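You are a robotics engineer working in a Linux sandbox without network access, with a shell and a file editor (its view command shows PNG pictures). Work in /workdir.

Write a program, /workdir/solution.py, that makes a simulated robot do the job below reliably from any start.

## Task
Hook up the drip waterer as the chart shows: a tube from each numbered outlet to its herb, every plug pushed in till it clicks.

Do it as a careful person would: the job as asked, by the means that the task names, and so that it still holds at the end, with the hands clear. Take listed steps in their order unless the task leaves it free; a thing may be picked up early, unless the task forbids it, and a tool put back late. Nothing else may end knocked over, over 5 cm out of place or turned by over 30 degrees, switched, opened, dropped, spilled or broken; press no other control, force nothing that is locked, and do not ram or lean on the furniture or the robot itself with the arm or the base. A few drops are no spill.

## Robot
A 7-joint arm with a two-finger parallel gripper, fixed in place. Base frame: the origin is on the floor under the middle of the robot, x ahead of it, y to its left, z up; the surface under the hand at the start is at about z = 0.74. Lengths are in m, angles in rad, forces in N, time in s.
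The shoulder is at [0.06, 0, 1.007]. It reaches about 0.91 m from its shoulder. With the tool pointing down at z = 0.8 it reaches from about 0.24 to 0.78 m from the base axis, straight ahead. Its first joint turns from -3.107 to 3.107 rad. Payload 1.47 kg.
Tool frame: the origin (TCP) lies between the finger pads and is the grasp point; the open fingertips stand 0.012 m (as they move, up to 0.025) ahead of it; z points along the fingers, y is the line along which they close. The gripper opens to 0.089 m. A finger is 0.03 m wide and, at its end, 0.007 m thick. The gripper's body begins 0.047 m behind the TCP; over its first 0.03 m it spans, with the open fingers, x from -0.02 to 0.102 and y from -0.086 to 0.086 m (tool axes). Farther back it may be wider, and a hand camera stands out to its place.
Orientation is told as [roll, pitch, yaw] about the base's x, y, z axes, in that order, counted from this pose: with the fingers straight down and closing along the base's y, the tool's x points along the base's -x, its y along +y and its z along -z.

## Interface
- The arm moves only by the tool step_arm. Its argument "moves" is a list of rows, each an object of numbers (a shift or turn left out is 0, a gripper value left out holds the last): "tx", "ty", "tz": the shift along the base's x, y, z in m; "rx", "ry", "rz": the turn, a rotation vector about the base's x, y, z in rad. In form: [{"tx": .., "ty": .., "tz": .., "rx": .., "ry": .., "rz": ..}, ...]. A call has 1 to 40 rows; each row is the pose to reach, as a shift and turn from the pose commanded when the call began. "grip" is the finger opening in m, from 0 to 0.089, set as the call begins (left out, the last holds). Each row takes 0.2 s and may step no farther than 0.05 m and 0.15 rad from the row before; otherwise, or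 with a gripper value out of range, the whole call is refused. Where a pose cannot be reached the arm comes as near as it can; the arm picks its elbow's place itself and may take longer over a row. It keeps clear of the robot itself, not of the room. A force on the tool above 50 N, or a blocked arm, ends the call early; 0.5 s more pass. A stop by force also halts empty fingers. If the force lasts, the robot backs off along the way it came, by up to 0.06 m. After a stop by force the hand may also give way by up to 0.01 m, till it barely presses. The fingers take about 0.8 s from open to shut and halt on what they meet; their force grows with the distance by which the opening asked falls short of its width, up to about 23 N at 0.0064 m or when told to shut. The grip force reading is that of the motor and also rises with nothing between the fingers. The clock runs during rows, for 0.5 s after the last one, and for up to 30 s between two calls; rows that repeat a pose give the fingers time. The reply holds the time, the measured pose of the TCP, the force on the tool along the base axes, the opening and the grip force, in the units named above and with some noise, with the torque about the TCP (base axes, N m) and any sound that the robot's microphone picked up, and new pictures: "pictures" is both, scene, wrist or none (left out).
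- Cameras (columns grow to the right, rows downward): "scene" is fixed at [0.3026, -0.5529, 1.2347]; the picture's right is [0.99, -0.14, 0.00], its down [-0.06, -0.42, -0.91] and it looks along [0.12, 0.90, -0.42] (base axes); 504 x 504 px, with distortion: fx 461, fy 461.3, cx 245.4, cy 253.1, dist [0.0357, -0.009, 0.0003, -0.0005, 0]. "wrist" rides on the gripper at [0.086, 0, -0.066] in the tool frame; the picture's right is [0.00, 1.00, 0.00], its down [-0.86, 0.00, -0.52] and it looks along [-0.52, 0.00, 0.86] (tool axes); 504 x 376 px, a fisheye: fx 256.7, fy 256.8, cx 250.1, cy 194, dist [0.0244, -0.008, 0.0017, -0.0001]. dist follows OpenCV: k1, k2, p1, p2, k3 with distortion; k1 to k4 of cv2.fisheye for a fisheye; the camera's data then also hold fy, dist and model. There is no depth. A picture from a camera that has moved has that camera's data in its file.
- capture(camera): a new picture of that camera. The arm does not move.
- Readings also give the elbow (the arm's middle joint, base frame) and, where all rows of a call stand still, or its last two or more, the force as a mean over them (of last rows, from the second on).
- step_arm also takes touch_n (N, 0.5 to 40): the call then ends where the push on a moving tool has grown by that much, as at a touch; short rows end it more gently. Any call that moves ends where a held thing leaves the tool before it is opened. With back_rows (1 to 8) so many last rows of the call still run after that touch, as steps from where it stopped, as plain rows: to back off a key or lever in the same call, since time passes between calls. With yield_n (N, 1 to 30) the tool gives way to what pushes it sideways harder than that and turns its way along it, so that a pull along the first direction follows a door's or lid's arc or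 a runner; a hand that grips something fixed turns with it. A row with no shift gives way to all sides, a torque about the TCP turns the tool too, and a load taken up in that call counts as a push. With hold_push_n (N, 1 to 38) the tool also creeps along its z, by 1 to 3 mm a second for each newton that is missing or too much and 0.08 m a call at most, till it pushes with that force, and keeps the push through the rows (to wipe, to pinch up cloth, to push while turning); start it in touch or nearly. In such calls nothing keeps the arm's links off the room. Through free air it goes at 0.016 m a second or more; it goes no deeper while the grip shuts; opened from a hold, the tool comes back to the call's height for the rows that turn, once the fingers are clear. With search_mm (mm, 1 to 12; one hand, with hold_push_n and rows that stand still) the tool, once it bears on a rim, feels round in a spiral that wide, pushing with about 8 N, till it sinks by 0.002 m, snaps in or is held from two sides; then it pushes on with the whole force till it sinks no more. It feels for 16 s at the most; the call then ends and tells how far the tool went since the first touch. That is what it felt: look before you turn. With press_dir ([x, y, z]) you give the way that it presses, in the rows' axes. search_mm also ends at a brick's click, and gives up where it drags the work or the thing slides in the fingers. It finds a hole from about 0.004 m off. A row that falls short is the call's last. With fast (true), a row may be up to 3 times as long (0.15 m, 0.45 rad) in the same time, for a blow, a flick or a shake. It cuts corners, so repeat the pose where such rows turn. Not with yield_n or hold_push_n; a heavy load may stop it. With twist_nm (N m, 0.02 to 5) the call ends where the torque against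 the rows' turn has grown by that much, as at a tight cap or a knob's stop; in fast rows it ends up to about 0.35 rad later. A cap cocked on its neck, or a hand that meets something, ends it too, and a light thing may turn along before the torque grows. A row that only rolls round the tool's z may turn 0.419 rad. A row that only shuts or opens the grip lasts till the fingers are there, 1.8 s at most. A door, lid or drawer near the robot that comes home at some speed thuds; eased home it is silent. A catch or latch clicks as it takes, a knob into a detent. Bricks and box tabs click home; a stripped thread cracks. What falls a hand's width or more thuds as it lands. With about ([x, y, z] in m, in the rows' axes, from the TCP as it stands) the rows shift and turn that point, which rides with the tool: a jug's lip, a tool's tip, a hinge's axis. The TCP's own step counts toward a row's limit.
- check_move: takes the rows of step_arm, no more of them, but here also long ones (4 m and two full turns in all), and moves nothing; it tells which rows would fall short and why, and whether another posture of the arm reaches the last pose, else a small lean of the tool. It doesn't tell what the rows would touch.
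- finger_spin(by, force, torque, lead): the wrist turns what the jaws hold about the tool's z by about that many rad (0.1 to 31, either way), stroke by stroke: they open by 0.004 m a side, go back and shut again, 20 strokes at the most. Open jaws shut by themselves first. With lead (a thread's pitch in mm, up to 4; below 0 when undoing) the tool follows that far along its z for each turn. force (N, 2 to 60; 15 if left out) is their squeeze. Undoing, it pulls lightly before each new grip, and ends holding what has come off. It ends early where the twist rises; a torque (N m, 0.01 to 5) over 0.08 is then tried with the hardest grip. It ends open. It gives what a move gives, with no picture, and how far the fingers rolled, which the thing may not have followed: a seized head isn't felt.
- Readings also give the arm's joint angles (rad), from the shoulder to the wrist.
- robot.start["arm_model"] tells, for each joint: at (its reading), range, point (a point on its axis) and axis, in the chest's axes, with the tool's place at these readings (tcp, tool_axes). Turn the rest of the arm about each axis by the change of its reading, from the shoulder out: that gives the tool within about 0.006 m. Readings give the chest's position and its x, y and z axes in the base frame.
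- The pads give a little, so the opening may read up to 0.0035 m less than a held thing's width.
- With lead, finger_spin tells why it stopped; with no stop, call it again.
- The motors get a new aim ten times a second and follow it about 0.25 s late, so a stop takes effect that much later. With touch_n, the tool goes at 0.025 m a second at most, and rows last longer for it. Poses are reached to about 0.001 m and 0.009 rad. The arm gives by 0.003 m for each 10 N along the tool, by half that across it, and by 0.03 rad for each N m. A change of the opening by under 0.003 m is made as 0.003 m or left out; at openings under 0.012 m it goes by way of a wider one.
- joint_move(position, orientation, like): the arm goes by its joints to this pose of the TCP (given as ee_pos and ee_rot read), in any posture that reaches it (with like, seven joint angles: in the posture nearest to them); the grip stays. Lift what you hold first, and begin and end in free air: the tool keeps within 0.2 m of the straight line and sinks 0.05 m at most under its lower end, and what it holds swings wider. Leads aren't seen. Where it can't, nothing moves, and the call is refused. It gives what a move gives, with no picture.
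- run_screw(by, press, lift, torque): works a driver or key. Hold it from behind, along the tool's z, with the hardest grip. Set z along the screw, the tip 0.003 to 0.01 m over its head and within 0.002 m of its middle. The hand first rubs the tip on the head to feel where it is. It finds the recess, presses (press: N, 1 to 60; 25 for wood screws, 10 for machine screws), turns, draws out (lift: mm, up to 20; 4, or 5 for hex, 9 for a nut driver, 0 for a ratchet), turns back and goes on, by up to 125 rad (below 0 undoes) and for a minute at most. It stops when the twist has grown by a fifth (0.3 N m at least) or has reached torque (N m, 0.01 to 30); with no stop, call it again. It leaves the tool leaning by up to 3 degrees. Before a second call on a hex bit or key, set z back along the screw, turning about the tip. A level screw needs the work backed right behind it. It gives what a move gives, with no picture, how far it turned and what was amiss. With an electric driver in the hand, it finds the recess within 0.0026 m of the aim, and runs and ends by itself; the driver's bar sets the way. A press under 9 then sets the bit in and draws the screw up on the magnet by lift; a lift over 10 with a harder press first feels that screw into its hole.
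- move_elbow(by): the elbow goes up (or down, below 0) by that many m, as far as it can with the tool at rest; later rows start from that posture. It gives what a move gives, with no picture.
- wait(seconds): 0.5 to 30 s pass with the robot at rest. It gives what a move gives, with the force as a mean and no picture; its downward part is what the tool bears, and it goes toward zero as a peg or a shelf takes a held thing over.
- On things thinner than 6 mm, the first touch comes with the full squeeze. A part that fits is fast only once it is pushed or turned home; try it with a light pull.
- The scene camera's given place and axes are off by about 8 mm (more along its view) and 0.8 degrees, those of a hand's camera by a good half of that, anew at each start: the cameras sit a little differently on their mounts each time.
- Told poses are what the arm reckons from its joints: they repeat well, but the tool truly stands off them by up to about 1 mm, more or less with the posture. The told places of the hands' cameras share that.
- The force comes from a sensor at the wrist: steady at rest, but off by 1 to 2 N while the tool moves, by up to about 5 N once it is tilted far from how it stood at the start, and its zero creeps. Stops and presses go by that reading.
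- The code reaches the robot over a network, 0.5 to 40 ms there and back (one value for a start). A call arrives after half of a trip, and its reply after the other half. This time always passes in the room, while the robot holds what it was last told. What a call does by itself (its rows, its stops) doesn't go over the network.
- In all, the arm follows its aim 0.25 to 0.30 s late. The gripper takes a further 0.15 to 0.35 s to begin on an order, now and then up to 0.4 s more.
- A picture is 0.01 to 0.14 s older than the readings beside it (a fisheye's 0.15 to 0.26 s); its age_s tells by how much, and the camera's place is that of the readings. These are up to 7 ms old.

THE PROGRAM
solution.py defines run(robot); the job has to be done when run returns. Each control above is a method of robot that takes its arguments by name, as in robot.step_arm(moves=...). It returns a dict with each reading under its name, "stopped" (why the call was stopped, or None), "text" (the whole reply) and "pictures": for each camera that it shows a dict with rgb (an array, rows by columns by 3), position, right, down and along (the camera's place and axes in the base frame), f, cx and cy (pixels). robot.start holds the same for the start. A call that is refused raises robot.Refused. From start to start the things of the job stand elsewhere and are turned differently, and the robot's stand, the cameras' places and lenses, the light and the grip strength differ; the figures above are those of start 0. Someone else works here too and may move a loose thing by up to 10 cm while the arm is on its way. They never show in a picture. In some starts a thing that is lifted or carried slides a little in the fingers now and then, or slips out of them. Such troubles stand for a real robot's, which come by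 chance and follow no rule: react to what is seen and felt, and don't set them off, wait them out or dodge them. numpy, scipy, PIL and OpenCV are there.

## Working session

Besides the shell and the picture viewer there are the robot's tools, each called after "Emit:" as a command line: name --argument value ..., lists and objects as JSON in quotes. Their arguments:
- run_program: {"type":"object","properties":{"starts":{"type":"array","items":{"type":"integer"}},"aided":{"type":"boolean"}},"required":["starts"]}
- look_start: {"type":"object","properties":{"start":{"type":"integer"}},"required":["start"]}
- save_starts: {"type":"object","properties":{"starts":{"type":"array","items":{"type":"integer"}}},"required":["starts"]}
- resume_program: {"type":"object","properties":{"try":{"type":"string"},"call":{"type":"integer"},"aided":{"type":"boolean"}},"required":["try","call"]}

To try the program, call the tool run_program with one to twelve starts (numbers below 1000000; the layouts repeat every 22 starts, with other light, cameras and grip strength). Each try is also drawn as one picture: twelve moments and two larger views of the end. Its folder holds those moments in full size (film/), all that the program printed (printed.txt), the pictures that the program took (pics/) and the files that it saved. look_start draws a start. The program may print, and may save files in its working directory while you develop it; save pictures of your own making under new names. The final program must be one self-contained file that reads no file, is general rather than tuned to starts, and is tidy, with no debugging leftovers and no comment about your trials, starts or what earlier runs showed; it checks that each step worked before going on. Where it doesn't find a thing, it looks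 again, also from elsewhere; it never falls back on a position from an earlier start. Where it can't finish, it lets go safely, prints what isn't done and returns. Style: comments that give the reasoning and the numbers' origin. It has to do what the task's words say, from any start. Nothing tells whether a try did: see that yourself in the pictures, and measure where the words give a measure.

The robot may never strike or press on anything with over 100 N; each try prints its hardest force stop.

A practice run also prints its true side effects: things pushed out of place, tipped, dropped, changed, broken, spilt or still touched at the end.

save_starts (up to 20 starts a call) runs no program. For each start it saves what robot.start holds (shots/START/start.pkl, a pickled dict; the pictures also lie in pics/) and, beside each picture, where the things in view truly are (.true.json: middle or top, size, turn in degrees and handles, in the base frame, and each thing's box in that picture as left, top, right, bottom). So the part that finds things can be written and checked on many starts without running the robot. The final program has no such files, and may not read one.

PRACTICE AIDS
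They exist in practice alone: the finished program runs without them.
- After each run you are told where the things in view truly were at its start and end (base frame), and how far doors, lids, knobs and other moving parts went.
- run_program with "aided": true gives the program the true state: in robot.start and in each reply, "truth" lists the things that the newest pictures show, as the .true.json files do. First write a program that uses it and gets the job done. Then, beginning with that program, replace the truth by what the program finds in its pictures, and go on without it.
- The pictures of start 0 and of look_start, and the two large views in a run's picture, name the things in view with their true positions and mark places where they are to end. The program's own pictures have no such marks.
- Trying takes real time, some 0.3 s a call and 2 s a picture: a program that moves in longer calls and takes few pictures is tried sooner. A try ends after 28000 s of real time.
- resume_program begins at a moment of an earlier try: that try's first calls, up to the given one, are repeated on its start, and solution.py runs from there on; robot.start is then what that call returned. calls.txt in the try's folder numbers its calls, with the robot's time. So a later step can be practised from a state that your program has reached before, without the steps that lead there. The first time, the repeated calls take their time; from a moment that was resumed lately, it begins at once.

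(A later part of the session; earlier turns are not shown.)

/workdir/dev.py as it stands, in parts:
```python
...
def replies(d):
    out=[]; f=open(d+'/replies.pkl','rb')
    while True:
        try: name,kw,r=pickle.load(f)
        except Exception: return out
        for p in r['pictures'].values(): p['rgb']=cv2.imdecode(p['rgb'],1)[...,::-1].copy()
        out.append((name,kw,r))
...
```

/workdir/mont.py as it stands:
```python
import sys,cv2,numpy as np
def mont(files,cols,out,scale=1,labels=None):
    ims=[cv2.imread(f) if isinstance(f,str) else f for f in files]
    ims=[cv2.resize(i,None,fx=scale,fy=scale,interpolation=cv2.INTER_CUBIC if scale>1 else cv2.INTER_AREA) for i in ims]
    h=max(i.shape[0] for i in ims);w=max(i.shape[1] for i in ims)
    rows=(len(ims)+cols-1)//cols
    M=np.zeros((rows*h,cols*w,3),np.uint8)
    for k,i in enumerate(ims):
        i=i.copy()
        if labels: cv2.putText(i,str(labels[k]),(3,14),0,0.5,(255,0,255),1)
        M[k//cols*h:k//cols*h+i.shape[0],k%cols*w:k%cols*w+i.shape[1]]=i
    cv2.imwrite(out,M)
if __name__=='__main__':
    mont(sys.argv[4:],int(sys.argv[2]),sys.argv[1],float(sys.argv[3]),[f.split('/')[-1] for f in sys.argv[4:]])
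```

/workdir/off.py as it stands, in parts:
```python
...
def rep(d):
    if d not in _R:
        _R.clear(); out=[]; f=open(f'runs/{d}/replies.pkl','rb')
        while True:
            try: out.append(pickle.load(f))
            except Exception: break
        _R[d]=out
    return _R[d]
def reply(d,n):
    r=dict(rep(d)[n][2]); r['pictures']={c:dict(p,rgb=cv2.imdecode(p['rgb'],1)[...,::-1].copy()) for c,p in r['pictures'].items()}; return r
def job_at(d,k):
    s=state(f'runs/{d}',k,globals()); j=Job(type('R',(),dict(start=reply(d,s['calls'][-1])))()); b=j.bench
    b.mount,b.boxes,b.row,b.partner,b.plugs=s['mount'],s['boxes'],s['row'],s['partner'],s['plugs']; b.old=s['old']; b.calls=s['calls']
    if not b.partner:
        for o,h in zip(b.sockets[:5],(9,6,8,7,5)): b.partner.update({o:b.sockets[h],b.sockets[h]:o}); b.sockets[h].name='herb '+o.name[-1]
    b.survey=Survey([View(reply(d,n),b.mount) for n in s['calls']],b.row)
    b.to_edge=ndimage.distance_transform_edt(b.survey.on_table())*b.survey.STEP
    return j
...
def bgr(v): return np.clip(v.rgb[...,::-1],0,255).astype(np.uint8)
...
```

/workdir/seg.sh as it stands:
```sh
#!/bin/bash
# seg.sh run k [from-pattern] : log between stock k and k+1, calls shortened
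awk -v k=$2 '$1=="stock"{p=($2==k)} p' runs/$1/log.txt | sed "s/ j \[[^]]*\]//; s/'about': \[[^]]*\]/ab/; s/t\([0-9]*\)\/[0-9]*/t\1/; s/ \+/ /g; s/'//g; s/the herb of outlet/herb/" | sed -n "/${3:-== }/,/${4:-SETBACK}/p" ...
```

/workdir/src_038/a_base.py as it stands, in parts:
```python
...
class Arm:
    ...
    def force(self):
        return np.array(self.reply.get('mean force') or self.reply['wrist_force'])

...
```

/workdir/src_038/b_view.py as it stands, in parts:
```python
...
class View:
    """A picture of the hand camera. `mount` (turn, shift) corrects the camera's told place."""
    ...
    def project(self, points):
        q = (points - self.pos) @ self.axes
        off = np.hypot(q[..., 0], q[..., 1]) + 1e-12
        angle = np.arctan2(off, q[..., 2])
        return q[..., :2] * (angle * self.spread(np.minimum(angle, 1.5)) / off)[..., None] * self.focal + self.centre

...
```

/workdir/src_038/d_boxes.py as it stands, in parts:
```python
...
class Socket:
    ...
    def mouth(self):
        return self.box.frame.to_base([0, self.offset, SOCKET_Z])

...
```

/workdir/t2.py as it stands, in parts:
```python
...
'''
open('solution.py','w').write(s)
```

View /workdir/v/a.png

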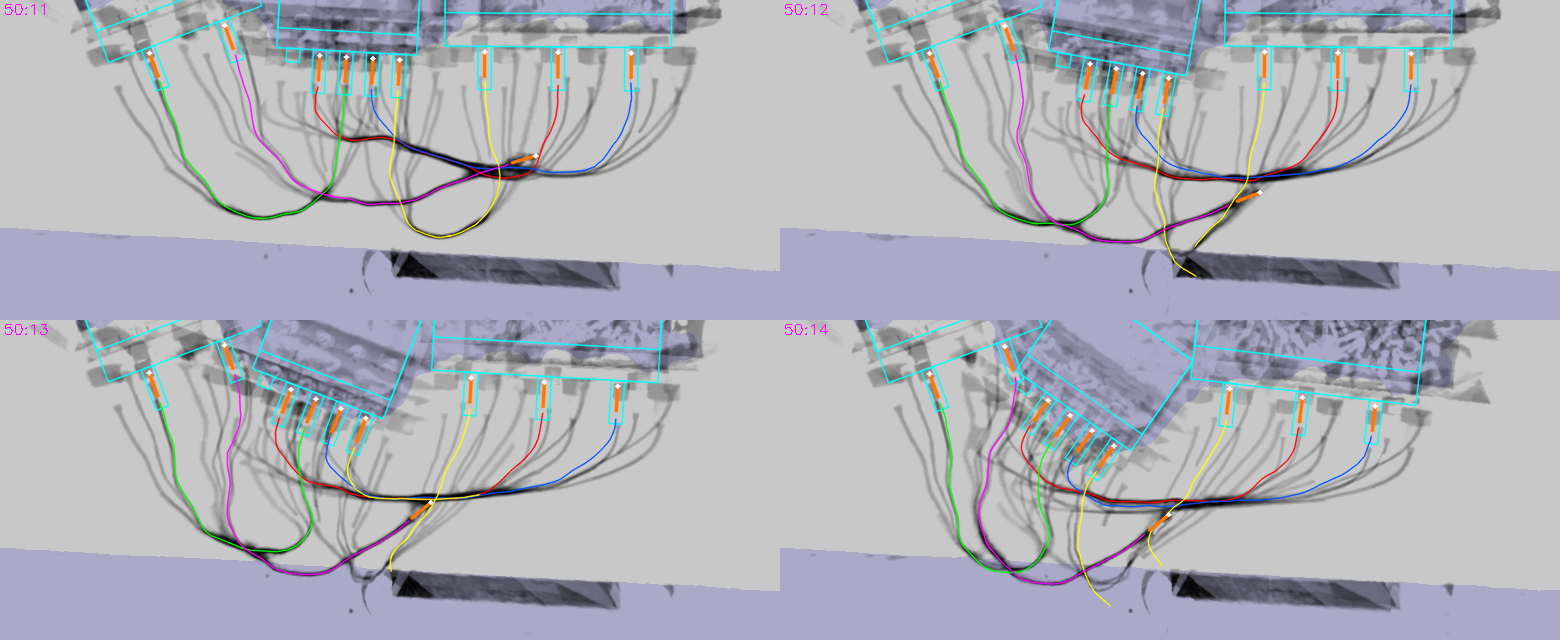

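```bash
cd /workdir; cat src/h_bench.py; cat src/g_grasp.py
```

```text
# ---------------------------------------------------------------- what is where

class Setback(Exception):
    """A step didn't work out: the hand has to let go, and the bench has to be looked over again."""


class Bench:
    # Camera places (u, v) in the row's frame. They are staggered, so that no tube runs along all baselines.
    SWEEP = [(0.0, 0.28), (-0.14, 0.22), (-0.22, 0.03), (0.03, -0.05), (-0.12, -0.25), (0.02, -0.38)]
    SECOND_LOOK = [(-0.16, -0.45), (-0.30, -0.20), (-0.07, 0.08), (-0.30, 0.25), (-0.10, 0.45)]

    def __init__(self, arm):
        self.arm, self.mount, self.boxes = arm, np.zeros(6), make_boxes()
        self.row = None         # frame at the middle outlet, facing the row of boxes
        self.partner = {}       # the socket at the other end of each socket's tube, by the chart
        self.plugs = []
        self.tried = []         # where plugs lay when the hand went for them
        self.survey = self.to_edge = None

    def view(self):
        if 'wrist' not in self.arm.reply['pictures']:
            self.arm.shift([0, 0, 0], rest=1, pictures='wrist')
        return View(self.arm.reply, self.mount)

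    def look(self, camera, heading, lean, least=0.26):
        """A picture with open fingers from as near to a place of the camera as the arm gets with ease."""
        pose = Pose(camera, heading, lean)
        pose = pose.shifted(-pose.axes @ CAMERA_IN_TOOL).within_reach(least, 0.61)
        while pose.pos[2] < FREE_Z and room_for(OPEN_HAND, pose, self.boxes) < 0.025:
            pose = pose.shifted(0.01 * UP).within_reach(least, 0.61)
        if not self.arm.travel(pose, rest=2, grip=WIDE_OPEN, pictures='wrist'):
            self.arm.unwind()
            if not self.arm.travel(pose, rest=2, grip=WIDE_OPEN, pictures='wrist'):
                self.arm.shift([0, 0, 0], rest=2, pictures='wrist')
        return self.view()

    def sweep(self, spots, z=1.10):
        """Pictures from several places, each tilted so that the sockets stay inside its upper edge."""
        self.arm.unwind()
        places = [self.row.to_base([u, v, z]) for u, v in spots]
        order = range(len(spots))[::1 if norm(places[0] - self.arm.pos) < norm(places[-1] - self.arm.pos) else -1]
        return [self.look(places[k], self.row.heading, np.arctan2(0.09 - spots[k][0], z - 0.81) - 10 * DEG) for k in order]

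    def find_row(self):
        """The tubes lie in front of the boxes and along them, which tells where to look for those."""
        frame, here = tube_bundle(self.view()), bearing(self.arm.pos - SHOULDER)
        for swing in (0, -0.8, 0.8, -1.6, 1.6, -2.2):
            if frame is None:
                heading = np.clip(here + swing, -2.2, 2.2)
                frame = tube_bundle(self.look(at_height(SHOULDER + 0.45 * ahead(heading), 1.2), heading, 12 * DEG))
            if frame is not None:
                views = [self.look(frame.to_base([0.12, 0, 1.2]), frame.heading, 12 * DEG)]
                frame = tube_bundle(views[0]) or frame
                self.row = Frame(frame.to_base([0.14, 0, 0]), frame.heading)
                if self.place_boxes(views + self.sweep([(0, -0.2), (0, 0.2)], 1.17), views):
                    ends = sorted((s.mouth for s in self.sockets), key=lambda p: p @ left_of(self.row.heading))
                    self.row = Frame(self.boxes[0].frame.origin, bearing(ends[-1] - ends[0]) - np.pi / 2)
                    return views
                frame = None
        raise Setback('the waterer and the herb boxes were not found')

    def place_boxes(self, views, kept=None):
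        for spots in ([], [(0.02, -0.3), (0.04, 0.0), (0.02, 0.3)], [(0.09, 0.25), (0.1, -0.02), (0.09, -0.3)]):
            views = views + (self.sweep(spots, 1.15) if spots else [])
            if find_boxes(views, self.row, self.boxes):
                if kept is not None:
                    kept[:] = views
                return True
        return False

    @property
    def sockets(self):
        return [socket for box in self.boxes for socket in box.sockets]

    def study(self):
        """The first look round: the boxes, the camera's own place, the tubes and the chart."""
        high = self.find_row()
        views = self.sweep(self.SWEEP)
        for _ in range(2):
            plugs = find_plugs(Survey(views, self.row), self.inside_a_box)
            if len(plugs) >= 5:
                self.mount = calibrate(high + views, plugs, self.mount)
        say('mount', self.mount.round(4))  #dbg
        self.take_stock(views)
        self.read_chart(views)

    def read_chart(self, views):
        outlets, herbs = self.sockets[:5], self.sockets[5:]
        for v, z, lean in ((0.0, 1.27, 58), (-0.12, 1.25, 62), (0.12, 1.22, 62), (-0.25, 1.27, 58)):
            for herb in herbs:
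                if tag_colour(views, herb) is None or v:
                    # With the hand turned sideways the wide picture takes in the label, also close to the base.
                    camera = herb.box.frame.to_base([-0.14, herb.offset + v / 4, 1.04])
                    side = np.sign((camera - SHOULDER) @ left_of(herb.heading)) or 1
                    views = views + [self.look(camera, herb.heading + side * np.pi / 2, 12 * DEG)]
            swatches = chart_colours(self.look(self.row.to_base([0, v, z]), self.row.heading, lean * DEG), self.row)
            order = match_herbs(swatches, [tag_colour(views, herb) for herb in herbs])
            if order:
                for outlet, k in zip(outlets, order):
                    herbs[k].name = f'the herb of {outlet.name}'
                    self.partner.update({outlet: herbs[k], herbs[k]: outlet})
                return
        raise Setback('the chart could not be matched with the labels')

    def inside_a_box(self, point):
        """The labels' red and orange tags are no plugs."""
        return min(box.distance(point) for box in self.boxes) < 0.004

    def take_stock(self, views=None):
        """Finds the boxes, all ten plugs and the tubes between them anew."""
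        if not views:
            self.arm.wait(3)        # a tube that was let go goes on sliding for a moment
            views = self.sweep(self.SWEEP)
        if not self.place_boxes(views):
            raise Setback('the boxes were not found again')
        for more in ([], self.SECOND_LOOK):
            views, self.survey = views + (self.sweep(more, 1.05) if more else []), None
            self.survey = Survey(views, self.row)
            for socket in self.sockets:
                socket.plugged = socket.plugged and unexplained_orange(views, socket.seated_plug(), []) > 0.25
            plugs = [socket.seated_plug() for socket in self.sockets if socket.plugged]
            plugs += find_plugs(self.survey, self.inside_a_box, plugs, 10 - len(plugs))
            if len(plugs) < (7 if more else 10):
                continue
            while len(plugs) < 10:
                plugs.append(Plug(self.row.origin, 0.0))
                plugs[-1].hidden = True
            link_plugs(Tracer(self.survey, self.boxes), plugs, self.recognise(plugs))
            if more or min(sorted(plug.regret.values())[1] for plug in plugs) > 25:
                break
        else:
            raise Setback(f'only {len(plugs)} of the ten plugs were found')
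        self.old = self.plugs  #dbg
        self.plugs = plugs
        for plug in plugs:
            plug.troubles = sum(norm(place - plug.centre) < (0.08 if plug.hidden else 0.015) for place in self.tried)
        self.to_edge = ndimage.distance_transform_edt(self.survey.on_table()) * self.survey.STEP
        keep('stock', self, plugs)  #dbg

    def recognise(self, plugs):
        """What the last look says against each pair of plugs being one tube's, given that most things stay put."""
        def move_cost(old, new):
            way = norm(old.centre - new.centre)
            if old.socket or new.socket:
                return 0 if old.socket is new.socket else 200
            if old.hidden or new.hidden:
                return 40
            return 60 * way if old.handled else min(40 * min(way / 0.008, 1) ** 2 + 300 * way, 100)

        def least(costs):
            return costs[linear_sum_assignment(costs)].sum()

        if not self.plugs:
            return np.zeros((10, 10))
        costs = np.array([[move_cost(old, new) for new in plugs] for old in self.plugs], float)
        same = np.array([[costs[i, k] + least(np.delete(np.delete(costs, i, 0), k, 1)) for k in range(10)]
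                         for i in range(10)]) - least(costs)
        for old, k in zip(self.plugs, linear_sum_assignment(costs)[1]):
            plug = plugs[k]
            if not old.hidden and norm(old.centre - plug.centre) < 0.012 and abs(np.sin(old.heading - plug.heading)) < 0.4:
                if np.cos(old.heading - plug.heading) < 0:
                    plug.heading, plug.pitch = wrap(plug.heading + np.pi), -plug.pitch
                plug.way_known = True
        regrets = np.array([[min(old.regret.get(mate, np.inf), 200) if old is not mate else np.inf for mate in self.plugs]
                            for old in self.plugs])
        # A wrong pairing changes two pairs at least, so each of them carries half.
        return (same[:, None, :, None] + same[None, :, None, :] + regrets[:, :, None, None]).min((0, 1)) / 2

    def edge_distance(self, points):
        return ndimage.map_coordinates(self.to_edge, np.moveaxis(self.survey.cell(np.atleast_2d(points)), -1, 0), order=1)

    def open_links(self):
        """The outlets that have no tube to their herb yet."""
        linked = [plug.socket for plug in self.plugs if plug.socket and plug.mate.socket is self.partner[plug.socket]]
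        return [outlet for outlet in self.sockets[:5] if outlet not in linked]


# ---------------------------------------------------------------- grasps

TIP = 0.025             # how far the nearly shut fingertips stand ahead of the TCP
PAD = 0.015             # half a finger's width
FINGER = 0.007          # its thickness
PLUG_GAP = 0.021        # the opening with which the fingers come down round a plug
TUBE_GAP = 0.014        # and round a tube
TWIST = 0.16            # how far a plug is twisted to and fro as it goes in


def hand_points(opening):
    """Points over the fingers, their links, the palm and the camera, in the tool frame."""
    half = opening / 2
    blocks = [((-PAD, PAD), (half, half + FINGER), (-0.014, TIP)), ((-0.011, 0.011), (half, half + 0.012), (-0.014, 0.01)),
              ((-0.035, 0.035), (0.0, 0.049), (-0.12, -0.047)), ((0.072, 0.105), (0.0, 0.022), (-0.095, -0.055))]
    for t in np.linspace(0, 1, 5):
        y, z = half + 0.012 + t * (0.048 - half), -0.014 - t * 0.026
        blocks.append(((-0.008, 0.008), (y, y), (z, z)))
    points = np.concatenate([list(itertools.product(*[np.linspace(a, b, int((b - a) / 0.015) + 2) for a, b in block]))
                             for block in blocks])
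    return np.r_[points, points * [1, -1, 1]]


HAND = hand_points(PLUG_GAP)
OPEN_HAND = hand_points(WIDE_OPEN)


def room_for(hand, pose, boxes):
    return min(box.distance(pose.pos + hand @ pose.axes.T, from_above=True).min() for box in boxes)


def strain(pose):
    """0 for an easy pose, 1 or more for one that the arm can't take."""
    stretch = pose.stretch()    # the arm's own limits are 0.11 and 0.65
    return max(0.0, (stretch - 0.55) / 0.08, (0.24 - stretch) / 0.1, (abs(pose.wrist_turn()) - 2.4) / 0.4)


def awkwardness(pose, boxes):
    """Cost of bringing the hand down to a pose, infinite if it would touch a box or is out of reach."""
    if strain(pose) >= 1:
        return np.inf
    room = room_for(HAND, pose, boxes)
    return np.inf if room < 0.003 else strain(pose) ** 2 + max(0.0, 1 - room / 0.01)


def lowest_tip(axes):
    """Height of the fingertips' lowest corner over the TCP."""
    return min(np.array([x, y * (PLUG_GAP / 2 + FINGER), TIP]) @ axes[2] for x in (-PAD, PAD) for y in (-1, 1))


def pinch_pose(point, heading, lean, roll, tip_z):
    """The pads' lowest corner is `tip_z` high, and the middle of their ends is over the line through `point`."""
    pose = Pose(point, heading, lean, roll)
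    up = attitude(heading, 0.0, roll) @ [0, 0, -1]
    return pose.shifted(up * (tip_z - point[2] - lowest_tip(pose.axes)) / up[2] - ahead(heading) * TIP * np.sin(lean))


def lies_flat(plug):
    """Pictures tell a plug's height to about 0.004 and its pitch to about 9 degrees."""
    return TABLE - 0.001 < plug.centre[2] < TABLE + PLUG_R + 0.004 and abs(plug.pitch) < 10 * DEG


def in_the_air(plug):
    """Held up by its tube or by a socket, clear of what lies on the table."""
    return plug.centre[2] > TABLE + 0.025


def grasp_pose(plug, lean):
    """The grasp for a socket: camera ahead, the hand leaning back by `lean` against the plug. None if the table is in the way.

    The pads' rear corner reaches below the plug's axis as far as the table lets it. In a grip 0.002 shallower
    than that, the plug rolls out under the push.
    """
    axis, down = np.array([np.cos(lean), 0, np.sin(lean)]), np.array([-np.sin(lean), 0, np.cos(lean)])
    # The plug may slide back by 0.003 under the push, and the pads must not reach the cube before it is home.
    # The more they lean, the higher their front corner passes.
    shoulder = axis * (axis @ [PAD, 0, TIP] + 0.007 - 0.006 * lean) + down * (down @ [-PAD, 0, TIP] - 0.009)
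    pose = Pose(plug.shoulder, plug.heading, lean + plug.pitch)
    pose = pose.shifted(-pose.axes @ shoulder)
    sunk = TABLE - pose.pos[2] - lowest_tip(pose.axes)
    return pose.shifted(-pose.axes @ down * max(sunk, 0)) if sunk < 0.003 else None


class Hold:
    """Where a plug sits between the pads: its shoulder in the tool frame, and the lean at which it is level."""

    def __init__(self, pose, plug):
        self.shoulder = (plug.shoulder - pose.pos) @ pose.axes * [1, 0, 1]
        self.lean = pose.lean - plug.pitch
        self.axis = np.array([np.cos(self.lean), 0, np.sin(self.lean)])
        self.gripped_at = self.shoulder
        self.roll = pose.roll       # of the hand about the plug's axis, at the socket

    @property
    def slip(self):
        """How far the plug stands out farther than it was meant to."""
        return (self.shoulder - self.gripped_at) @ self.axis

    def sits_well(self):
        """Farther back, the pads would meet the cube before the plug is home; farther out, they hold too little of it."""
        return -0.0035 < self.slip < 0.007

    def pose_for(self, shoulder, heading, roll=0.0):
        pose = Pose(shoulder, heading, self.lean, roll)
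        return pose.shifted(-pose.axes @ self.shoulder)

    def match(self, view):
        """Shifts the plug to where its outline shows between the fingers; returns the contrast across that outline."""
        axis, aside = self.axis, np.array([0.0, 1.0, 0.0])
        eye = (view.pos - view.tool_pos) @ view.tool_axes
        points, outward = [], []
        for along, radius, offsets in ((STEM, 0.002, (0, 0.0006, 0.0012)), (0, PLUG_R, (0.0043, 0.005, 0.0057, 0.0064))):
            # The ends of stem and body are seen from ahead, so each shows up to its lower edge.
            centre = self.shoulder + along * axis
            lower = np.cross(axis, aside) * np.tanh(50 * (eye - centre) @ axis / norm(eye - centre))
            points += [centre + y * aside + np.sqrt(radius ** 2 - y * y) * lower for y in np.r_[offsets, np.negative(offsets)]]
            outward += [axis] * (2 * len(offsets))
        for along, side in itertools.product((0.0045, 0.0065, 0.0085), (-aside, aside)):
            points.append(self.shoulder + along * axis + STEM_R * side)
            outward.append(side)
        shifts = (np.arange(-0.012, 0.012, 0.0003)[:, None, None] * axis
                  + np.arange(-0.002, 0.0021, 0.0002)[:, None] * aside).reshape(-1, 1, 3)
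        # In the colour channel that is lowest against the wood, black and orange are both dark.
        image = cv2.GaussianBlur((view.rgb / view.wood).min(-1).astype(np.float32), (0, 0), 0.7)
        inside, outside = (view.sample(image, view.tool_pos + (points + shifts + gap * np.array(outward)) @ view.tool_axes.T)
                           for gap in (-0.0006, 0.0006))
        contrast = np.clip(outside - inside, 0, 1).mean(1)
        best = np.argmax(contrast - 4 * norm(shifts[:, 0]))
        say('in hand', round(contrast[best], 2), (shifts[best, 0] @ axis * 1000).round(1), (shifts[best, 0, 1] * 1000).round(1))  #dbg
        if contrast[best] > 0.1:
            self.shoulder = self.shoulder + shifts[best, 0]
        return contrast[best]

    def lower(self, drop, axes):
        """The plug turned out lower in the hand by `drop`. It moves along the line of sight, which pictures leave open."""
        sight = (self.shoulder - CAMERA_IN_TOOL) * [1, 0, 1]
        self.shoulder = self.shoulder - sight * drop / (axes @ sight)[2]


def insertion_roll(hold, socket, boxes):
    """The roll about the plug's axis that suits a socket best, with room to twist either way, and its cost."""
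    options = []
    for roll in np.array([0, 12, -12, 24, -24, 36, -36]) * DEG:
        # The pads end close to the cube by design, so the hand is tried a little short of home.
        poses = [hold.pose_for(socket.mouth - ahead(socket.heading) * 0.002, socket.heading, roll + twist)
                 for twist in (-TWIST, TWIST)]
        options.append((max(awkwardness(pose, boxes) for pose in poses) + 0.6 * abs(roll), roll))
        if options[-1][0] < 0.7 and roll == 0:
            break
    return min(options, key=lambda option: option[0])


def suitable_leans(socket, boxes):
    """The leans with which the hand fits in front of a socket, and their costs. The less lean, the more of a plug the pads hold."""
    options = []
    for lean in np.array([10, 14, 20, 26, 32, 39]) * DEG:
        weakness = 6 * max(lean - 13 * DEG, 0)
        if weakness < min(options, default=(np.inf,))[0] + 0.5:
            plug = socket.seated_plug()
            options.append((weakness + insertion_roll(Hold(grasp_pose(plug, lean), plug), socket, boxes)[0], lean))
    return [(cost, lean) for cost, lean in options if cost < min(options)[0] + 0.5]


def plan_plug_grasp(plug, socket, boxes):
    """The pose in which to grip a plug, as it lies, for a socket; None if there is none."""
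    if lies_flat(plug):
        plug = Plug(at_height(plug.centre, TABLE + PLUG_R), plug.heading)
    poses = [(cost, grasp_pose(plug, lean)) for cost, lean in suitable_leans(socket, boxes)]
    options = [(cost + awkwardness(pose, boxes), pose) for cost, pose in poses if pose and abs(plug.pitch) < 40 * DEG]
    return min((option for option in options if option[0] < np.inf), key=lambda option: option[0], default=(0, None))[1]


def top_pose(plug, along, heading, lean, roll):
    """The pads end 0.0018 under the plug's axis, `along` ahead of its middle, and so just over a tube on the table."""
    point = plug.centre + along * ahead(plug.heading) + ahead(heading) * 0.012 * (lean > 0)     # leaning, their rear corner grips
    return pinch_pose(point, heading, lean, roll, plug.centre[2] - 0.0018 - (PLUG_GAP / 2 + FINGER) * abs(np.sin(roll)))


def easiest(poses, boxes):
    """Cost and pose of the best of some grasps that only serve to move something."""
    return min(((awkwardness(p, boxes) + p.lean + 2 * abs(p.roll) + 0.05 * abs(p.wrist_turn()), p) for p in poses),
               key=lambda option: option[0])


class Clutter:
    """Everything on the table but one plug and the first `own` metres of its tube, as seen from above."""

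    def __init__(self, plugs, plug, own):
        points = []
        for other in plugs:
            if other is not plug:
                outline = [other.centre + other.axis * s + left_of(other.heading) * t
                           for s in (-0.01, -0.003, 0.003, 0.01) for t in (-0.005, 0.005)]
                points.append(np.array(outline + [other.centre + other.axis * s for s in (-0.018, 0.016, 0.021)]))
            # Each plug answers for its half of the tube, where the trace from it is surest.
            tube = other.tube[:Tracer.STEPS // 2 + 3]
            along = np.r_[np.arange(len(tube)), np.arange(len(tube) - 1) + 0.5] * Tracer.STRIDE
            from_plug = along if other is plug else TUBE_LENGTH - along if other is plug.mate else along + own
            points.append(np.concatenate([tube, (tube[1:] + tube[:-1]) / 2])[from_plug >= own])
        self.points = np.concatenate(points)
        self.tree = cKDTree(self.points[:, :2])

    def overlaid(self, plug, along):
        """True if fingers that come down round the top of a plug, `along` ahead of its middle, would land on something."""
        u, v, z = np.abs(Frame(plug.centre + along * ahead(plug.heading), plug.heading).to_local(self.points)).T
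        across = (v < PLUG_R) & (plug.centre[2] < TABLE + PLUG_R + 0.003)
        raised = (v < PLUG_GAP / 2 + FINGER + TUBE_R) & (z > plug.centre[2] + 0.005)
        return bool(((u < PAD + TUBE_R) & (across | raised)).any())

    def room(self, centres, headings, spots=(-0.019, -0.01, -0.001, 0.009)):
        """Free width on either side of a plug lying there, or of a piece of tube."""
        ways = np.stack([np.cos(headings), np.sin(headings)], -1)
        points = np.asarray(centres)[..., None, :2] + np.array(spots)[:, None] * ways[..., None, :]
        return self.tree.query(points)[0].min(-1) - TUBE_R


def free_width(view, plug):
    """How far to either side of a plug the bare table reaches, in a picture taken from straight above it."""
    along, aside = np.arange(-0.025, 0.02, 0.001), np.arange(-0.03, 0.0301, 0.0005)
    points = Frame(plug.centre, plug.heading).grid(along, aside, plug.centre[2] - 0.002)
    taken = np.maximum(view.sample(view.rubber, points), view.sample(view.orange, points)) > 0.5
    taken &= np.abs(aside) > PLUG_GAP / 2       # nearer in lie the plug itself and its deep shadow
    return np.abs(aside)[ndimage.binary_opening(taken, np.ones((3, 3))).any(0)].min(initial=0.03)


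def lies_reversed(view, plug):
    """True if, seen from close above, the tube leaves the end that was taken for the stem and not the other."""
    def runs_on(end):
        fans = [end.rear - np.arange(0.006, 0.026, 0.002)[:, None] * ahead(end.heading + turn) for turn in np.linspace(-0.5, 0.5, 11)]
        return view.sample(view.rubber, np.array(fans)).mean(1).max()
    return runs_on(plug.reversed()) > runs_on(plug) + 0.5


def dragged(chain, shifts):
    """Where a chain of points ends up when its first one is pulled along each of the shifts."""
    chains = np.repeat(chain[None, :, :2], len(shifts), axis=0)
    lengths = norm(np.diff(chain, axis=0))
    for _ in range(20):
        chains[:, 0] += shifts[:, :2] / 20
        for k, length in enumerate(lengths):
            link = chains[:, k + 1] - chains[:, k]
            chains[:, k + 1] = chains[:, k] + link * (length / np.maximum(norm(link), 1e-6))[:, None]
    return chains
```

```bash
cd /workdir; sed -n 236,247p src/i_job.py; cat > t30.py <<'E'
import sys,pickle,numpy as np
from off import *
import glob
for run in sys.argv[1:]:
    f=open(f'runs/{run}/replies.pkl','rb'); k=0
    R=rep(run)
    for k,r in enumerate(R):
        r_=r if isinstance(r,dict) else r[-1]
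        s=r_.get('stopped')
        if s and 'grown' not in s and 'touch' not in s:
            print(run,k,r_.get('clock'),s[:150],r_['ee_pos'],r_['wrist_force'])
E
sed -n 1,40p off.py; ls runs/038_start50 | head -20; python mm.py 038 49:12,13,14,15
```

```text
            cost, pose = easiest([pinch_pose(at_height(tube[k], TABLE + TUBE_R), heading, lean * DEG, 0.0, TABLE + 0.0008)
                                  for heading in (way, wrap(way + np.pi)) for lean in (0, 20, 40)], bench.boxes)
            if cost + costs[best] > 9:
                continue
            ends, along = tube[k] + shifts, shifts @ ahead(way)
            chains = dragged(np.r_[tube[k:0:-2], [plug.rear, plug.centre]], shifts)
            barred = ((along < -0.2 * norm(shifts)) | (norm(chains[:, -1] - plug.centre[:2]) < 0.025)
                      | (bench.edge_distance(ends) < 0.02)
                      | (np.min([box.distance(ends, True) for box in bench.boxes], axis=0) < 0.07)
                      | np.array([strain(pose.shifted(shift)) > 0.9 for shift in shifts]))
            spots = self.spot_cost(plug, chains[:, -1], bearing(chains[:, -1] - chains[:, -2]), TUBE_LENGTH) + 3 * norm(shifts)
            if mate.socket:
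from dev import *
core(globals()); say=lambda *a:print('   ',*a); keep=lambda *a:None
np.set_printoptions(precision=3,suppress=True,linewidth=200)
_R={}
def rep(d):
    if d not in _R:
        _R.clear(); out=[]; f=open(f'runs/{d}/replies.pkl','rb')
        while True:
            try: out.append(pickle.load(f))
            except Exception: break
        _R[d]=out
    return _R[d]
def reply(d,n):
    r=dict(rep(d)[n][2]); r['pictures']={c:dict(p,rgb=cv2.imdecode(p['rgb'],1)[...,::-1].copy()) for c,p in r['pictures'].items()}; return r
def job_at(d,k):
    s=state(f'runs/{d}',k,globals()); j=Job(type('R',(),dict(start=reply(d,s['calls'][-1])))()); b=j.bench
    b.mount,b.boxes,b.row,b.partner,b.plugs=s['mount'],s['boxes'],s['row'],s['partner'],s['plugs']; b.old=s['old']; b.calls=s['calls']
    if not b.partner:
        for o,h in zip(b.sockets[:5],(9,6,8,7,5)): b.partner.update({o:b.sockets[h],b.sockets[h]:o}); b.sockets[h].name='herb '+o.name[-1]
    b.survey=Survey([View(reply(d,n),b.mount) for n in s['calls']],b.row)
    b.to_edge=ndimage.distance_transform_edt(b.survey.on_table())*b.survey.STEP
    return j
def before_line(d,text):
    "call numbers of the last picture before each log line that begins so, with the stock number"
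    out=[];n=k=0
    for l in open(f'runs/{d}/log.txt'):
        if l.startswith('  #') and ' PIC ' in l: n=int(l.split()[0][1:])
        if l.startswith('stock'): k=int(l.split()[1])
        if l.startswith(text): out.append((n,k))
    return out
def bgr(v): return np.clip(v.rgb[...,::-1],0,255).astype(np.uint8)
def grey(a): return cv2.cvtColor(np.clip(a*255,0,255).astype(np.uint8),cv2.COLOR_GRAY2BGR)
calls.txt
film
film.png
log.txt
map01.png
map02.png
map03.png
map04.png
map05.png
map06.png
map07.png
map08.png
map09.png
map10.png
map11.png
map12.png
map13.png
map14.png
map15.png
map16.png
```

View /workdir/v/a.png

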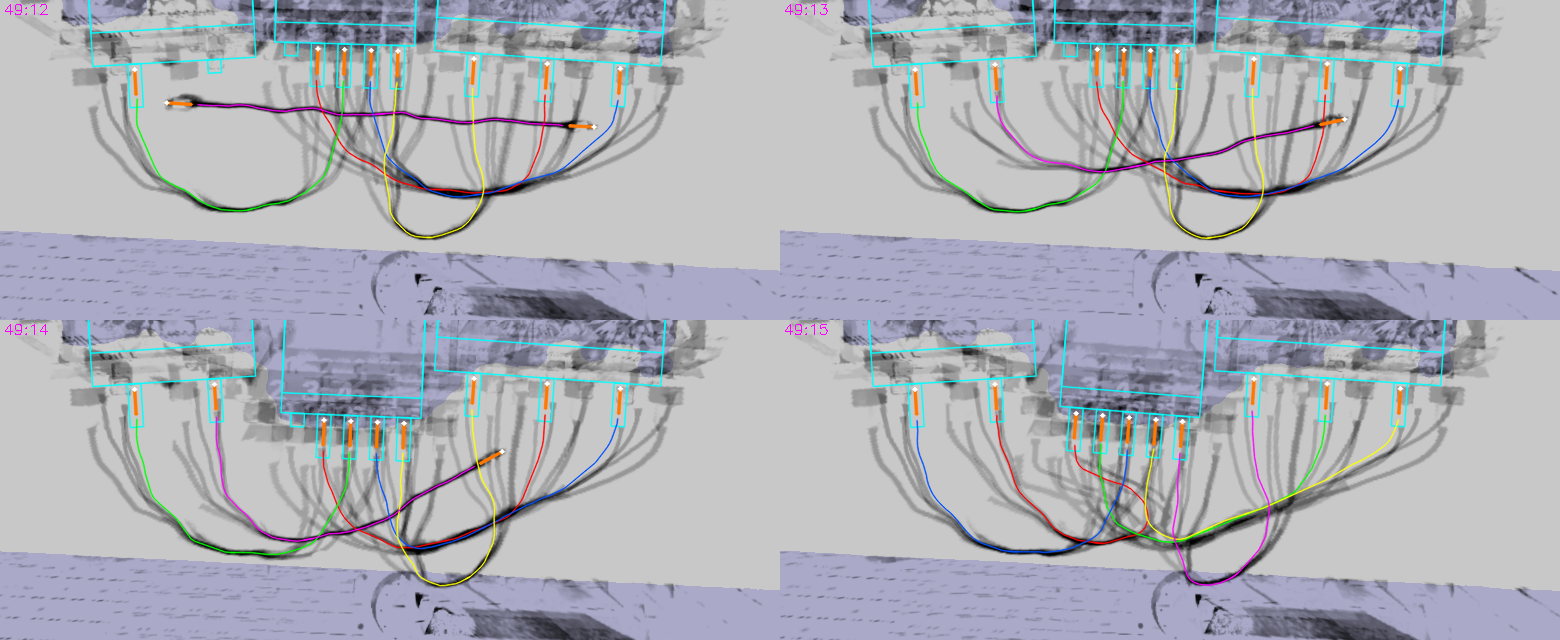

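```bash
cd /workdir; cat > t30.py <<'E'
from off import *
d='038_start49'
j=job_at(d,13); b=j.bench
ims=[]
for n in (b.calls[-3],440):
    v=View(reply(d,n),b.mount); im=bgr(v).copy()
    for s in b.sockets:
        p=v.project(s.mouth[None])[0]
        cv2.circle(im,(int(p[0]),int(p[1])),3,(0,255,0),-1)
    ims.append(im)
cv2.imwrite('v/a.png',cv2.resize(np.hstack(ims),None,fx=1.5,fy=1.5))
for d in ('038_start50',):
  for k,r in enumerate(rep(d)):
    s=r[2].get('stopped')
    if s and not r[1].get('touch_n'): print(d,k,r[2].get('clock'),s[:200],r[2]['ee_pos'],r[2]['wrist_force'])
E
python t30.py; grep -n -i 'stop\|hardest' runs/038_start50/printed.txt | head; grep -n 'def ' src/b_view.py
```

```text
038_start50 443 1444.7 stopped in row 1: the force on the tool passed its limit at 50 N (the readings are from after the stop); the commanded pose is now the measured one [0.2791, 0.2505, 0.7786] [-0.2, 0.2, 2.6]
8:    def __init__(self, reply, mount):
21:    def measure_colours(self):
46:    def clear_of_hand(self):
61:    def remount(self, mount):
65:    def spread(self, angle):
69:    def project(self, points):
75:    def project_tool(self, points):
78:    def ray(self, pixels):
86:    def on_level(self, pixels, z):
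90:    def sample(self, image, points):
103:    def __init__(self, origin, heading):
107:    def to_base(self, local):
110:    def to_local(self, points):
113:    def grid(self, us, vs, z):
118:def disc(width):
130:    def __init__(self, views, frame):
142:    def level(self, name, z):
153:    def on_table(self):
160:    def point(self, cell, z):
164:    def cell(self, points):
168:def tube_bundle(view):
```

View /workdir/v/a.png

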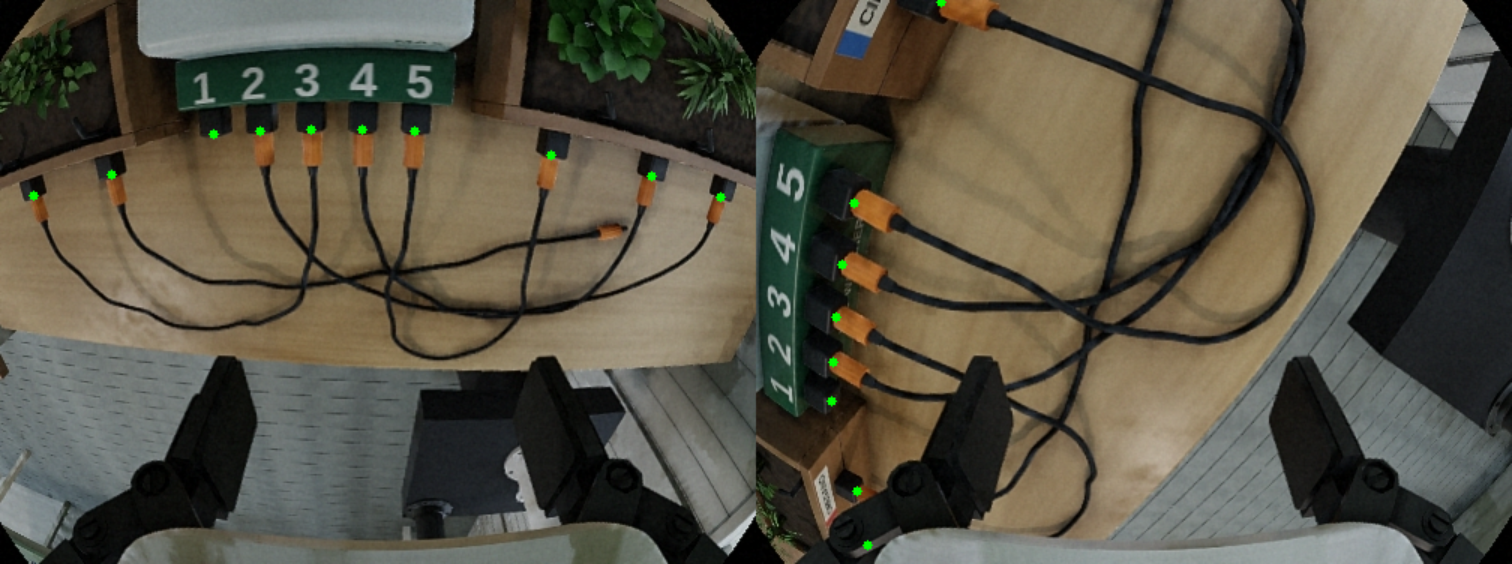

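```bash
cd /workdir; ./seg.sh 038_start50 14 | cut -c1-220 | head -40; sed -n '439,443p' runs/038_start49/calls.txt | cut -c1-150; head -3 runs/038_start49/calls.txt | cut -c1-150; grep -c . runs/038_start49/calls.txt; cat dev.py | head -80
```

```text
== next outlet 1 [-0.218 -0.045 0.747] -51 1.0
rearrange 0 [(1.25, top), (1.65, 4), (2.23, 35), (2.28, 38), (2.72, 45), (2.73, topX)]
 #437 step n16 {grip: 0.089} PIC t1434 [0.3047, 0.3042, 0.8957] F [-0.8, 0.2, -0.9] o 0.0889 
 #438 step n4 {grip: 0.089} PIC t1436 [0.2243, 0.2992, 0.8947] F [-0.5, 0.3, -0.7] o 0.0889 
close 0.78 [1.1 0.6 0.9] z 7.7 turn -0 pitch 2
 #439 step n6 {grip: 0.021} t1437 [0.2759, 0.2465, 0.8948] F [-0.9, 0.6, -0.8] o 0.0206 
 #440 step n6 t1439 [0.2755, 0.246, 0.7827] F [-1.0, 0.3, -0.4] o 0.0206 
 #441 step n9 {touch_n: 3} t1442 [0.2764, 0.2472, 0.7735] F [0.2, 0.5, 1.1] o 0.0213 stopped in row 9: the force on the tool 
 #442 step n4 {touch_n: 3} t1443 [0.276, 0.2467, 0.7726] F [-0.6, 0.2, -0.4] o 0.0213 stopped in row 4: the force on the tool
touch [0.4 0.5 1.9] True
 #443 step n1 {grip: 0.0} t1445 [0.2791, 0.2505, 0.7786] F [-0.2, 0.2, 2.6] o 0.0133 stopped in row 1: the force on the tool 
grip 0.0133
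by top [-0.0198 -0.0549 0. ] -16
 #444 step n3 {touch_n: 8} t1446 [0.2779, 0.2486, 0.801] F [-1.2, 0.5, -0.9] o 0.0143 
 #445 step n5 {touch_n: 5} t1449 [0.2629, 0.1944, 0.801] F [-0.7, 0.4, -0.9] o 0.0143 
 #446 step n2 {touch_n: 5} t1450 [0.2628, 0.1936, 0.7876] F [-1.1, 0.5, -0.7] o 0.0143 
 #447 step n5 {touch_n: 3} t1452 [0.2628, 0.1933, 0.7794] F [-0.9, 0.6, -0.9] o 0.0143 
 #448 step n1 {grip: 0.019000000000000003} t1453 [0.2628, 0.1933, 0.7794] F [-0.9, 0.3, -1.0] o 0.0185 
 #449 step n5 {touch_n: 5} t1454 [0.2528, 0.2012, 0.7714] F [-0.8, 0.8, -0.9] o 0.0185 
 #450 step n6 {touch_n: 3} t1456 [0.2527, 0.2017, 0.7674] F [-0.9, 0.3, -0.1] o 0.0185 stopped in row 5: the force on the too
touch [0. 0.5 0.2] True
 #451 step n1 {grip: 0.0} t1457 [0.2527, 0.2017, 0.7674] F [-0.7, 0.2, -0.9] o 0.0 
grip 0.0
SETBACK a plug could not be gripped anew
439 1392.2 s joint_move
440 1396.3 s step_arm
441 1398.1 s step_arm
442 1399.8 s step_arm
443 1402.6 s step_arm
1 4.7 s step_arm
2 6.8 s step_arm
3 8.6 s step_arm
498
import glob,json,pickle,os,sys,cv2,numpy as np
from mont import mont
def build():
    return ''.join(open(f).read() for f in sorted(glob.glob('/workdir/src/*.py')))
def load(f):
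    p=json.load(open(f.replace('.png','.json'))); p['rgb']=cv2.imread(f)[...,::-1].copy(); return p
def core(g):
    open('/tmp/core_%d.py'%os.getpid(),'w').write(build()); exec(compile(build(),'/tmp/core_%d.py'%os.getpid(),'exec'),g)
def truth_plugs(s):
    P=[]
    for k in (s%22,s%22+22,s%22+44):
        for c in('wrist','scene'):
            f=f'/workdir/shots/{k}/pics/000_{c}.true.json'
            if os.path.exists(f):
                for t in json.load(open(f))['things']:
                    if t['name']=='tube plug' and all(np.linalg.norm(np.array(t['centre'])-p)>.004 for p in P): P.append(np.array(t['centre']))
    return np.array(P)
def fake(f,opening=.0888):
    """reply for a saved picture; the tool pose from the start's camera-in-tool"""
    from scipy.spatial.transform import Rotation as Ro
    d=os.path.dirname(f); p=load(f); p0=json.load(open(d+'/000_wrist.json'))
    ax=lambda p:np.array([p['right'],p['down'],p['along']]).T
    R0=np.diag([-1.,1,-1]); s=int(d.split('start')[1].split('/')[0])
    r=pickle.load(open(f'/workdir/shots/{s}/start.pkl','rb')); Rt=Ro.from_euler('xyz',r['ee_rot']).as_matrix()@R0
    C=Rt.T@ax(p0); t=(np.array(p0['position'])-r['ee_pos'])@Rt
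    R=Ro.from_matrix(ax(p)@C.T).as_matrix()
    return dict(pictures=dict(wrist=p),opening=opening,ee_pos=np.array(p['position'])-R@t,ee_rot=Ro.from_matrix(R@R0).as_euler('xyz'))
def draw(S,boxes,P,name='no_tube',z=.7428):
    M=S.level(name,z)[0]; M=cv2.cvtColor(np.clip(M*200,0,255).astype(np.uint8),cv2.COLOR_GRAY2BGR)
    M[~S.on_table()]=(M[~S.on_table()]*[1,.85,.85]).astype(np.uint8)
    c=lambda p:(S.cell(np.array(p))[...,::-1]*16).astype(np.int32)
    for b in boxes:
        if b.frame:
            for lo,hi in b.blocks(): cv2.polylines(M,[c(b.frame.to_base([[lo[0],lo[1],0],[lo[0],hi[1],0],[hi[0],hi[1],0],[hi[0],lo[1],0]]))],True,(255,255,0),1,16,4)
    cols=[(0,0,255),(0,255,0),(255,80,0),(0,255,255),(255,0,255)]; k=0
    for i,p in enumerate(P):
        cv2.line(M,tuple(c(p.centre-p.axis*.013)),tuple(c(p.centre+p.axis*.024)),(0,120,255),2,16,4)
        if p.mate is not None and p.mate in P[i:]: cv2.polylines(M,[c(p.tube[:37]),c(p.mate.tube[:37])],False,cols[k%5],1,16,4); k+=1
        cv2.circle(M,tuple(c(p.centre+p.axis*.024)),32,(255,255,255),-1,16,4)
    return M[::-1,::-1][110:430,120:900].copy()
class Logged:
    """passes calls on, keeps the replies (without pixels) and a log"""
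    def __init__(s,robot):
        import time
        s.r=robot; s.Refused=robot.Refused; s.start=robot.start; s.log=open('log.txt','w'); s.f=open('replies.pkl','wb'); s.n=0; s.truth={}; s.t0=time.time(); s.keep('start',{},robot.start)
    def keep(s,name,kw,r):
        q=dict(r); q['pictures']={c:{k:(cv2.imencode('.png',np.asarray(v)[...,::-1])[1] if k=='rgb' else v) for k,v in p.items()} for c,p in (r.get('pictures') or {}).items()}
        pickle.dump((name,kw,q),s.f); s.f.flush()
    def say(s,*a):
        print(*a,file=s.log,flush=True)
    def __getattr__(s,name):
        def call(**kw):
            import time
            r=getattr(s.r,name)(**kw); s.n+=1; r['n']=s.n; s.keep(name,kw,r)
            if r.get('pictures') and r.get('truth'): s.truth[s.n]=r['truth']
            if name!='check_move' and 'ee_pos' in r:
                s.say(f"  #{s.n} {name[:4]} n{len(kw.get('moves',[]))}",{k:v for k,v in kw.items() if k not in('moves','pictures')} or '','PIC' if r.get('pictures') else '','t%.0f/%.0f'%(r['clock'],time.time()-s.t0),np.round(r['ee_pos'],4).tolist(),'F',np.round(r['wrist_force'],1).tolist(),'o',r['opening'],'j',np.round(r['joint angles'],1).tolist(),r.get('heard') or '',(r['stopped'] or '')[:60])
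            else: s.say(f"  #{s.n} {name}",r.get('text','')[:200].replace('\n',' '))
            return r
        return call
def replies(d):
    out=[]; f=open(d+'/replies.pkl','rb')
    while True:
        try: name,kw,r=pickle.load(f)
        except Exception: return out
        for p in r['pictures'].values(): p['rgb']=cv2.imdecode(p['rgb'],1)[...,::-1].copy()
        out.append((name,kw,r))
def shots(d): return [r for _,_,r in replies(d) if 'wrist' in r['pictures']]
class Replay:
    class Refused(Exception): pass
    class End(BaseException): pass
    def __init__(s,d,upto=10**9): s.q=replies(d); s.start=s.q[0][2]; s.n=0; s.upto=upto
    def say(s,*a): print(*a)
    def __getattr__(s,name):
        def call(**kw):
            s.n+=1
            if s.n>=min(len(s.q),s.upto+1) or s.q[s.n][0]!=name: raise Replay.End(s.n)
            return s.q[s.n][2]
        return call
class Pk(pickle.Pickler):
```

```bash
cd /workdir; cat > t30.py <<'E'
from off import *
import glob,re
for d in sorted(glob.glob('runs/03[78]_start*')):
  d=d[5:]
  for k,r in enumerate(rep(d)):
    s=r[2].get('stopped')
    if s:
        m=re.search(r'at (\d+) N',s)
        if (m and int(m[1])>12) or not r[1].get('touch_n'): print(d,k,r[2].get('clock'),{a:b for a,b in r[1].items() if a!='moves'},s[:90],r[2]['ee_pos'],r[2]['wrist_force'])
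R=rep('038_start49')
calls=[(r[0],r[1]) for r in R[441:453]]
src='''
CALLS=%r
def run(robot):
    for name,kw in CALLS:
        kw=dict(kw)
        if name=='step_arm': kw['pictures']='scene'
        r=getattr(robot,name)(**kw)
        print(name,r['clock'],r['ee_pos'],r['wrist_force'],[(t['name'],t['centre']) for t in r.get('truth') or [] if 'water' in t['name']])
    r=robot.capture(camera='scene'); print([(t['name'],t['centre']) for t in r.get('truth') or [] if 'water' in t['name']])
'''%calls
open('solution.py','w').write(src.replace('np.float64',''))
E
python t30.py
```

```text
037_start44 160 552.2 {'about': [0.02579777270926203, -0.003273865202414589, -0.02366086697075185]} stopped in row 12: the held thing left the tool; the commanded pose is now the measured on [0.4372, 0.0486, 0.8263] [0.3, 0.0, 1.9]
037_start45 167 568.0 {'about': [0.02725278191434435, -0.0024527260113976603, -0.023462677174704363]} stopped in row 15: the held thing left the tool; the commanded pose is now the measured on [0.4297, 0.0046, 0.8268] [-0.1, -0.1, 0.7]
037_start45 304 1030.2 {'about': [0.02808304664587048, 0.00010031716787968866, -0.02177603387782513]} stopped in row 28: the held thing left the tool; the commanded pose is now the measured on [0.4357, 0.3749, 0.8243] [-0.8, -0.2, 0.9]
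037_start45 462 1477.2 {'about': [0.027574152181308837, -0.0018105814331793879, -0.021528251800101237]} stopped in row 10: the held thing left the tool; the commanded pose is now the measured on [0.4293, 0.1141, 0.823] [0.0, -0.1, -0.7]
037_start46 155 540.0 {'about': [0.027007421373068743, 0.00010212835164019584, -0.023167555196760597]} stopped in row 34: the held thing left the tool; the commanded pose is now the measured on [0.4812, -0.0026, 0.8257] [0.2, 0.5, -0.1]
037_start58 171 556.4 {'about': [0.02912907654954439, 0.0012566868135072396, -0.020426369987381694]} stopped in row 18: the held thing left the tool; the commanded pose is now the measured on [0.498, 0.2133, 0.8262] [-0.8, 0.5, 2.7]
038_start50 443 1444.7 {'grip': 0.0} stopped in row 1: the force on the tool passed its limit at 50 N (the readings are from af [0.2791, 0.2505, 0.7786] [-0.2, 0.2, 2.6]
038_start50 470 1507.3 {'touch_n': 5} stopped in row 5: the force on the tool passed its limit at 50 N (the readings are from af [0.258, 0.2023, 0.7959] [-0.8, 0.8, -0.9]
```

Emit:
resume_program --try "038_start49" --call 440 --aided true

```text
start 49: the program ran to its end; ended at 1421 s after 13 calls; force stops 0; side effects: none; picture: runs/039_start49/film.png
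truly, at the start (base frame, m): drip tube middle [0.34, 0.399, 0.745]; tube plug middle [0.415, 0.686, 0.747], turned -11.0 degrees; tube plug middle [0.306, 0.108, 0.747], turned -172.0 degrees; drip tube middle [0.354, 0.381, 0.743]; tube plug middle [0.354, 0.678, 0.747], turned -7.0 degrees; tube plug middle [0.357, 0.085, 0.747], turned -9.0 degrees; drip tube middle [0.426, 0.162, 0.745]; tube plug middle [0.406, 0.46, 0.748], turned -104.0 degrees; tube plug middle [0.439, -0.136, 0.747], turned 179.0 degrees; drip tube middle [0.4, 0.26, 0.743]; tube plug middle [0.423, 0.557, 0.747], turned -2.0 degrees; tube plug middle [0.385, -0.037, 0.747], turned -176.0 degrees; drip tube middle [0.46, 0.293, 0.743]; tube plug middle [0.461, 0.592, 0.747], turned -1.0 degrees; tube plug middle [0.458, -0.005, 0.747], turned -180.0 degrees; drip waterer middle [0.633, 0.356, 0.816], turned -89.0 degrees
truly, at the end (base frame, m): drip tube middle [0.343, 0.187, 0.771]; tube plug middle [0.454, 0.261, 0.802], turned -91.0 degrees; tube plug middle [0.525, 0.158, 0.802], turned -93.0 degrees; drip tube middle [0.336, 0.501, 0.77]; tube plug middle [0.484, 0.663, 0.802], turned 96.0 degrees; tube plug middle [0.454, 0.341, 0.802], turned 91.0 degrees; drip tube middle [0.362, 0.201, 0.77]; tube plug middle [0.455, 0.38, 0.802], turned -88.0 degrees; tube plug middle [0.525, 0.048, 0.802], turned -96.0 degrees; drip tube middle [0.372, 0.132, 0.768]; tube plug middle [0.453, 0.3, 0.802], turned -87.0 degrees; tube plug middle [0.522, -0.061, 0.802], turned -96.0 degrees; drip tube middle [0.355, 0.38, 0.756]; tube plug middle [0.498, 0.545, 0.802], turned 90.0 degrees; tube plug middle [0.43, 0.13, 0.748], turned -147.0 degrees; drip waterer middle [0.558, 0.34, 0.816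], turned -90.0 degrees
step_arm 1398.0 [0.4154, 0.1839, 0.8956] [-0.7, 0.1, 0.5] []
step_arm 1399.8 [0.415, 0.1846, 0.7779] [-0.7, 0.2, 0.4] [('drip waterer', [0.634, 0.356, 0.816])]
step_arm 1402.6 [0.4156, 0.184, 0.7648] [-0.8, 0.1, 0.7] [('drip waterer', [0.634, 0.356, 0.816])]
step_arm 1404.0 [0.4156, 0.1841, 0.7648] [-0.6, 0.2, 0.5] [('drip waterer', [0.634, 0.356, 0.816])]
step_arm 1405.3 [0.4152, 0.1842, 0.7859] [-0.6, 0.4, 0.1] [('drip waterer', [0.634, 0.356, 0.816])]
step_arm 1410.9 [0.3771, 0.2903, 0.7867] [1.6, -1.7, 0.5] [('drip waterer', [0.634, 0.356, 0.816])]
step_arm 1411.8 [0.3797, 0.2767, 0.786] [-0.5, -0.3, -0.1] [('drip waterer', [0.634, 0.356, 0.816])]
step_arm 1412.8 [0.3807, 0.2761, 0.776] [0.9, -0.3, 0.7] [('drip waterer', [0.634, 0.356, 0.816])]
step_arm 1414.3 [0.3822, 0.2766, 0.7681] [2.3, -0.5, 1.7] [('drip waterer', [0.634, 0.356, 0.816])]
step_arm 1415.5 [0.3824, 0.2762, 0.7678] [2.4, 0.1, 1.7] [('drip waterer', [0.634, 0.356, 0.816])]
step_arm 1417.6 [0.3795, 0.2771, 0.9698] [-1.5, 0.1, -0.3] [('drip waterer', [0.558, 0.34, 0.816])]
wait 1421.1 [0.3801, 0.2762, 0.9696] [-0.6, 0.2, 0.5] [('drip waterer', [0.558, 0.34, 0.816])]
[('drip waterer', [0.558, 0.34, 0.816])]
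```

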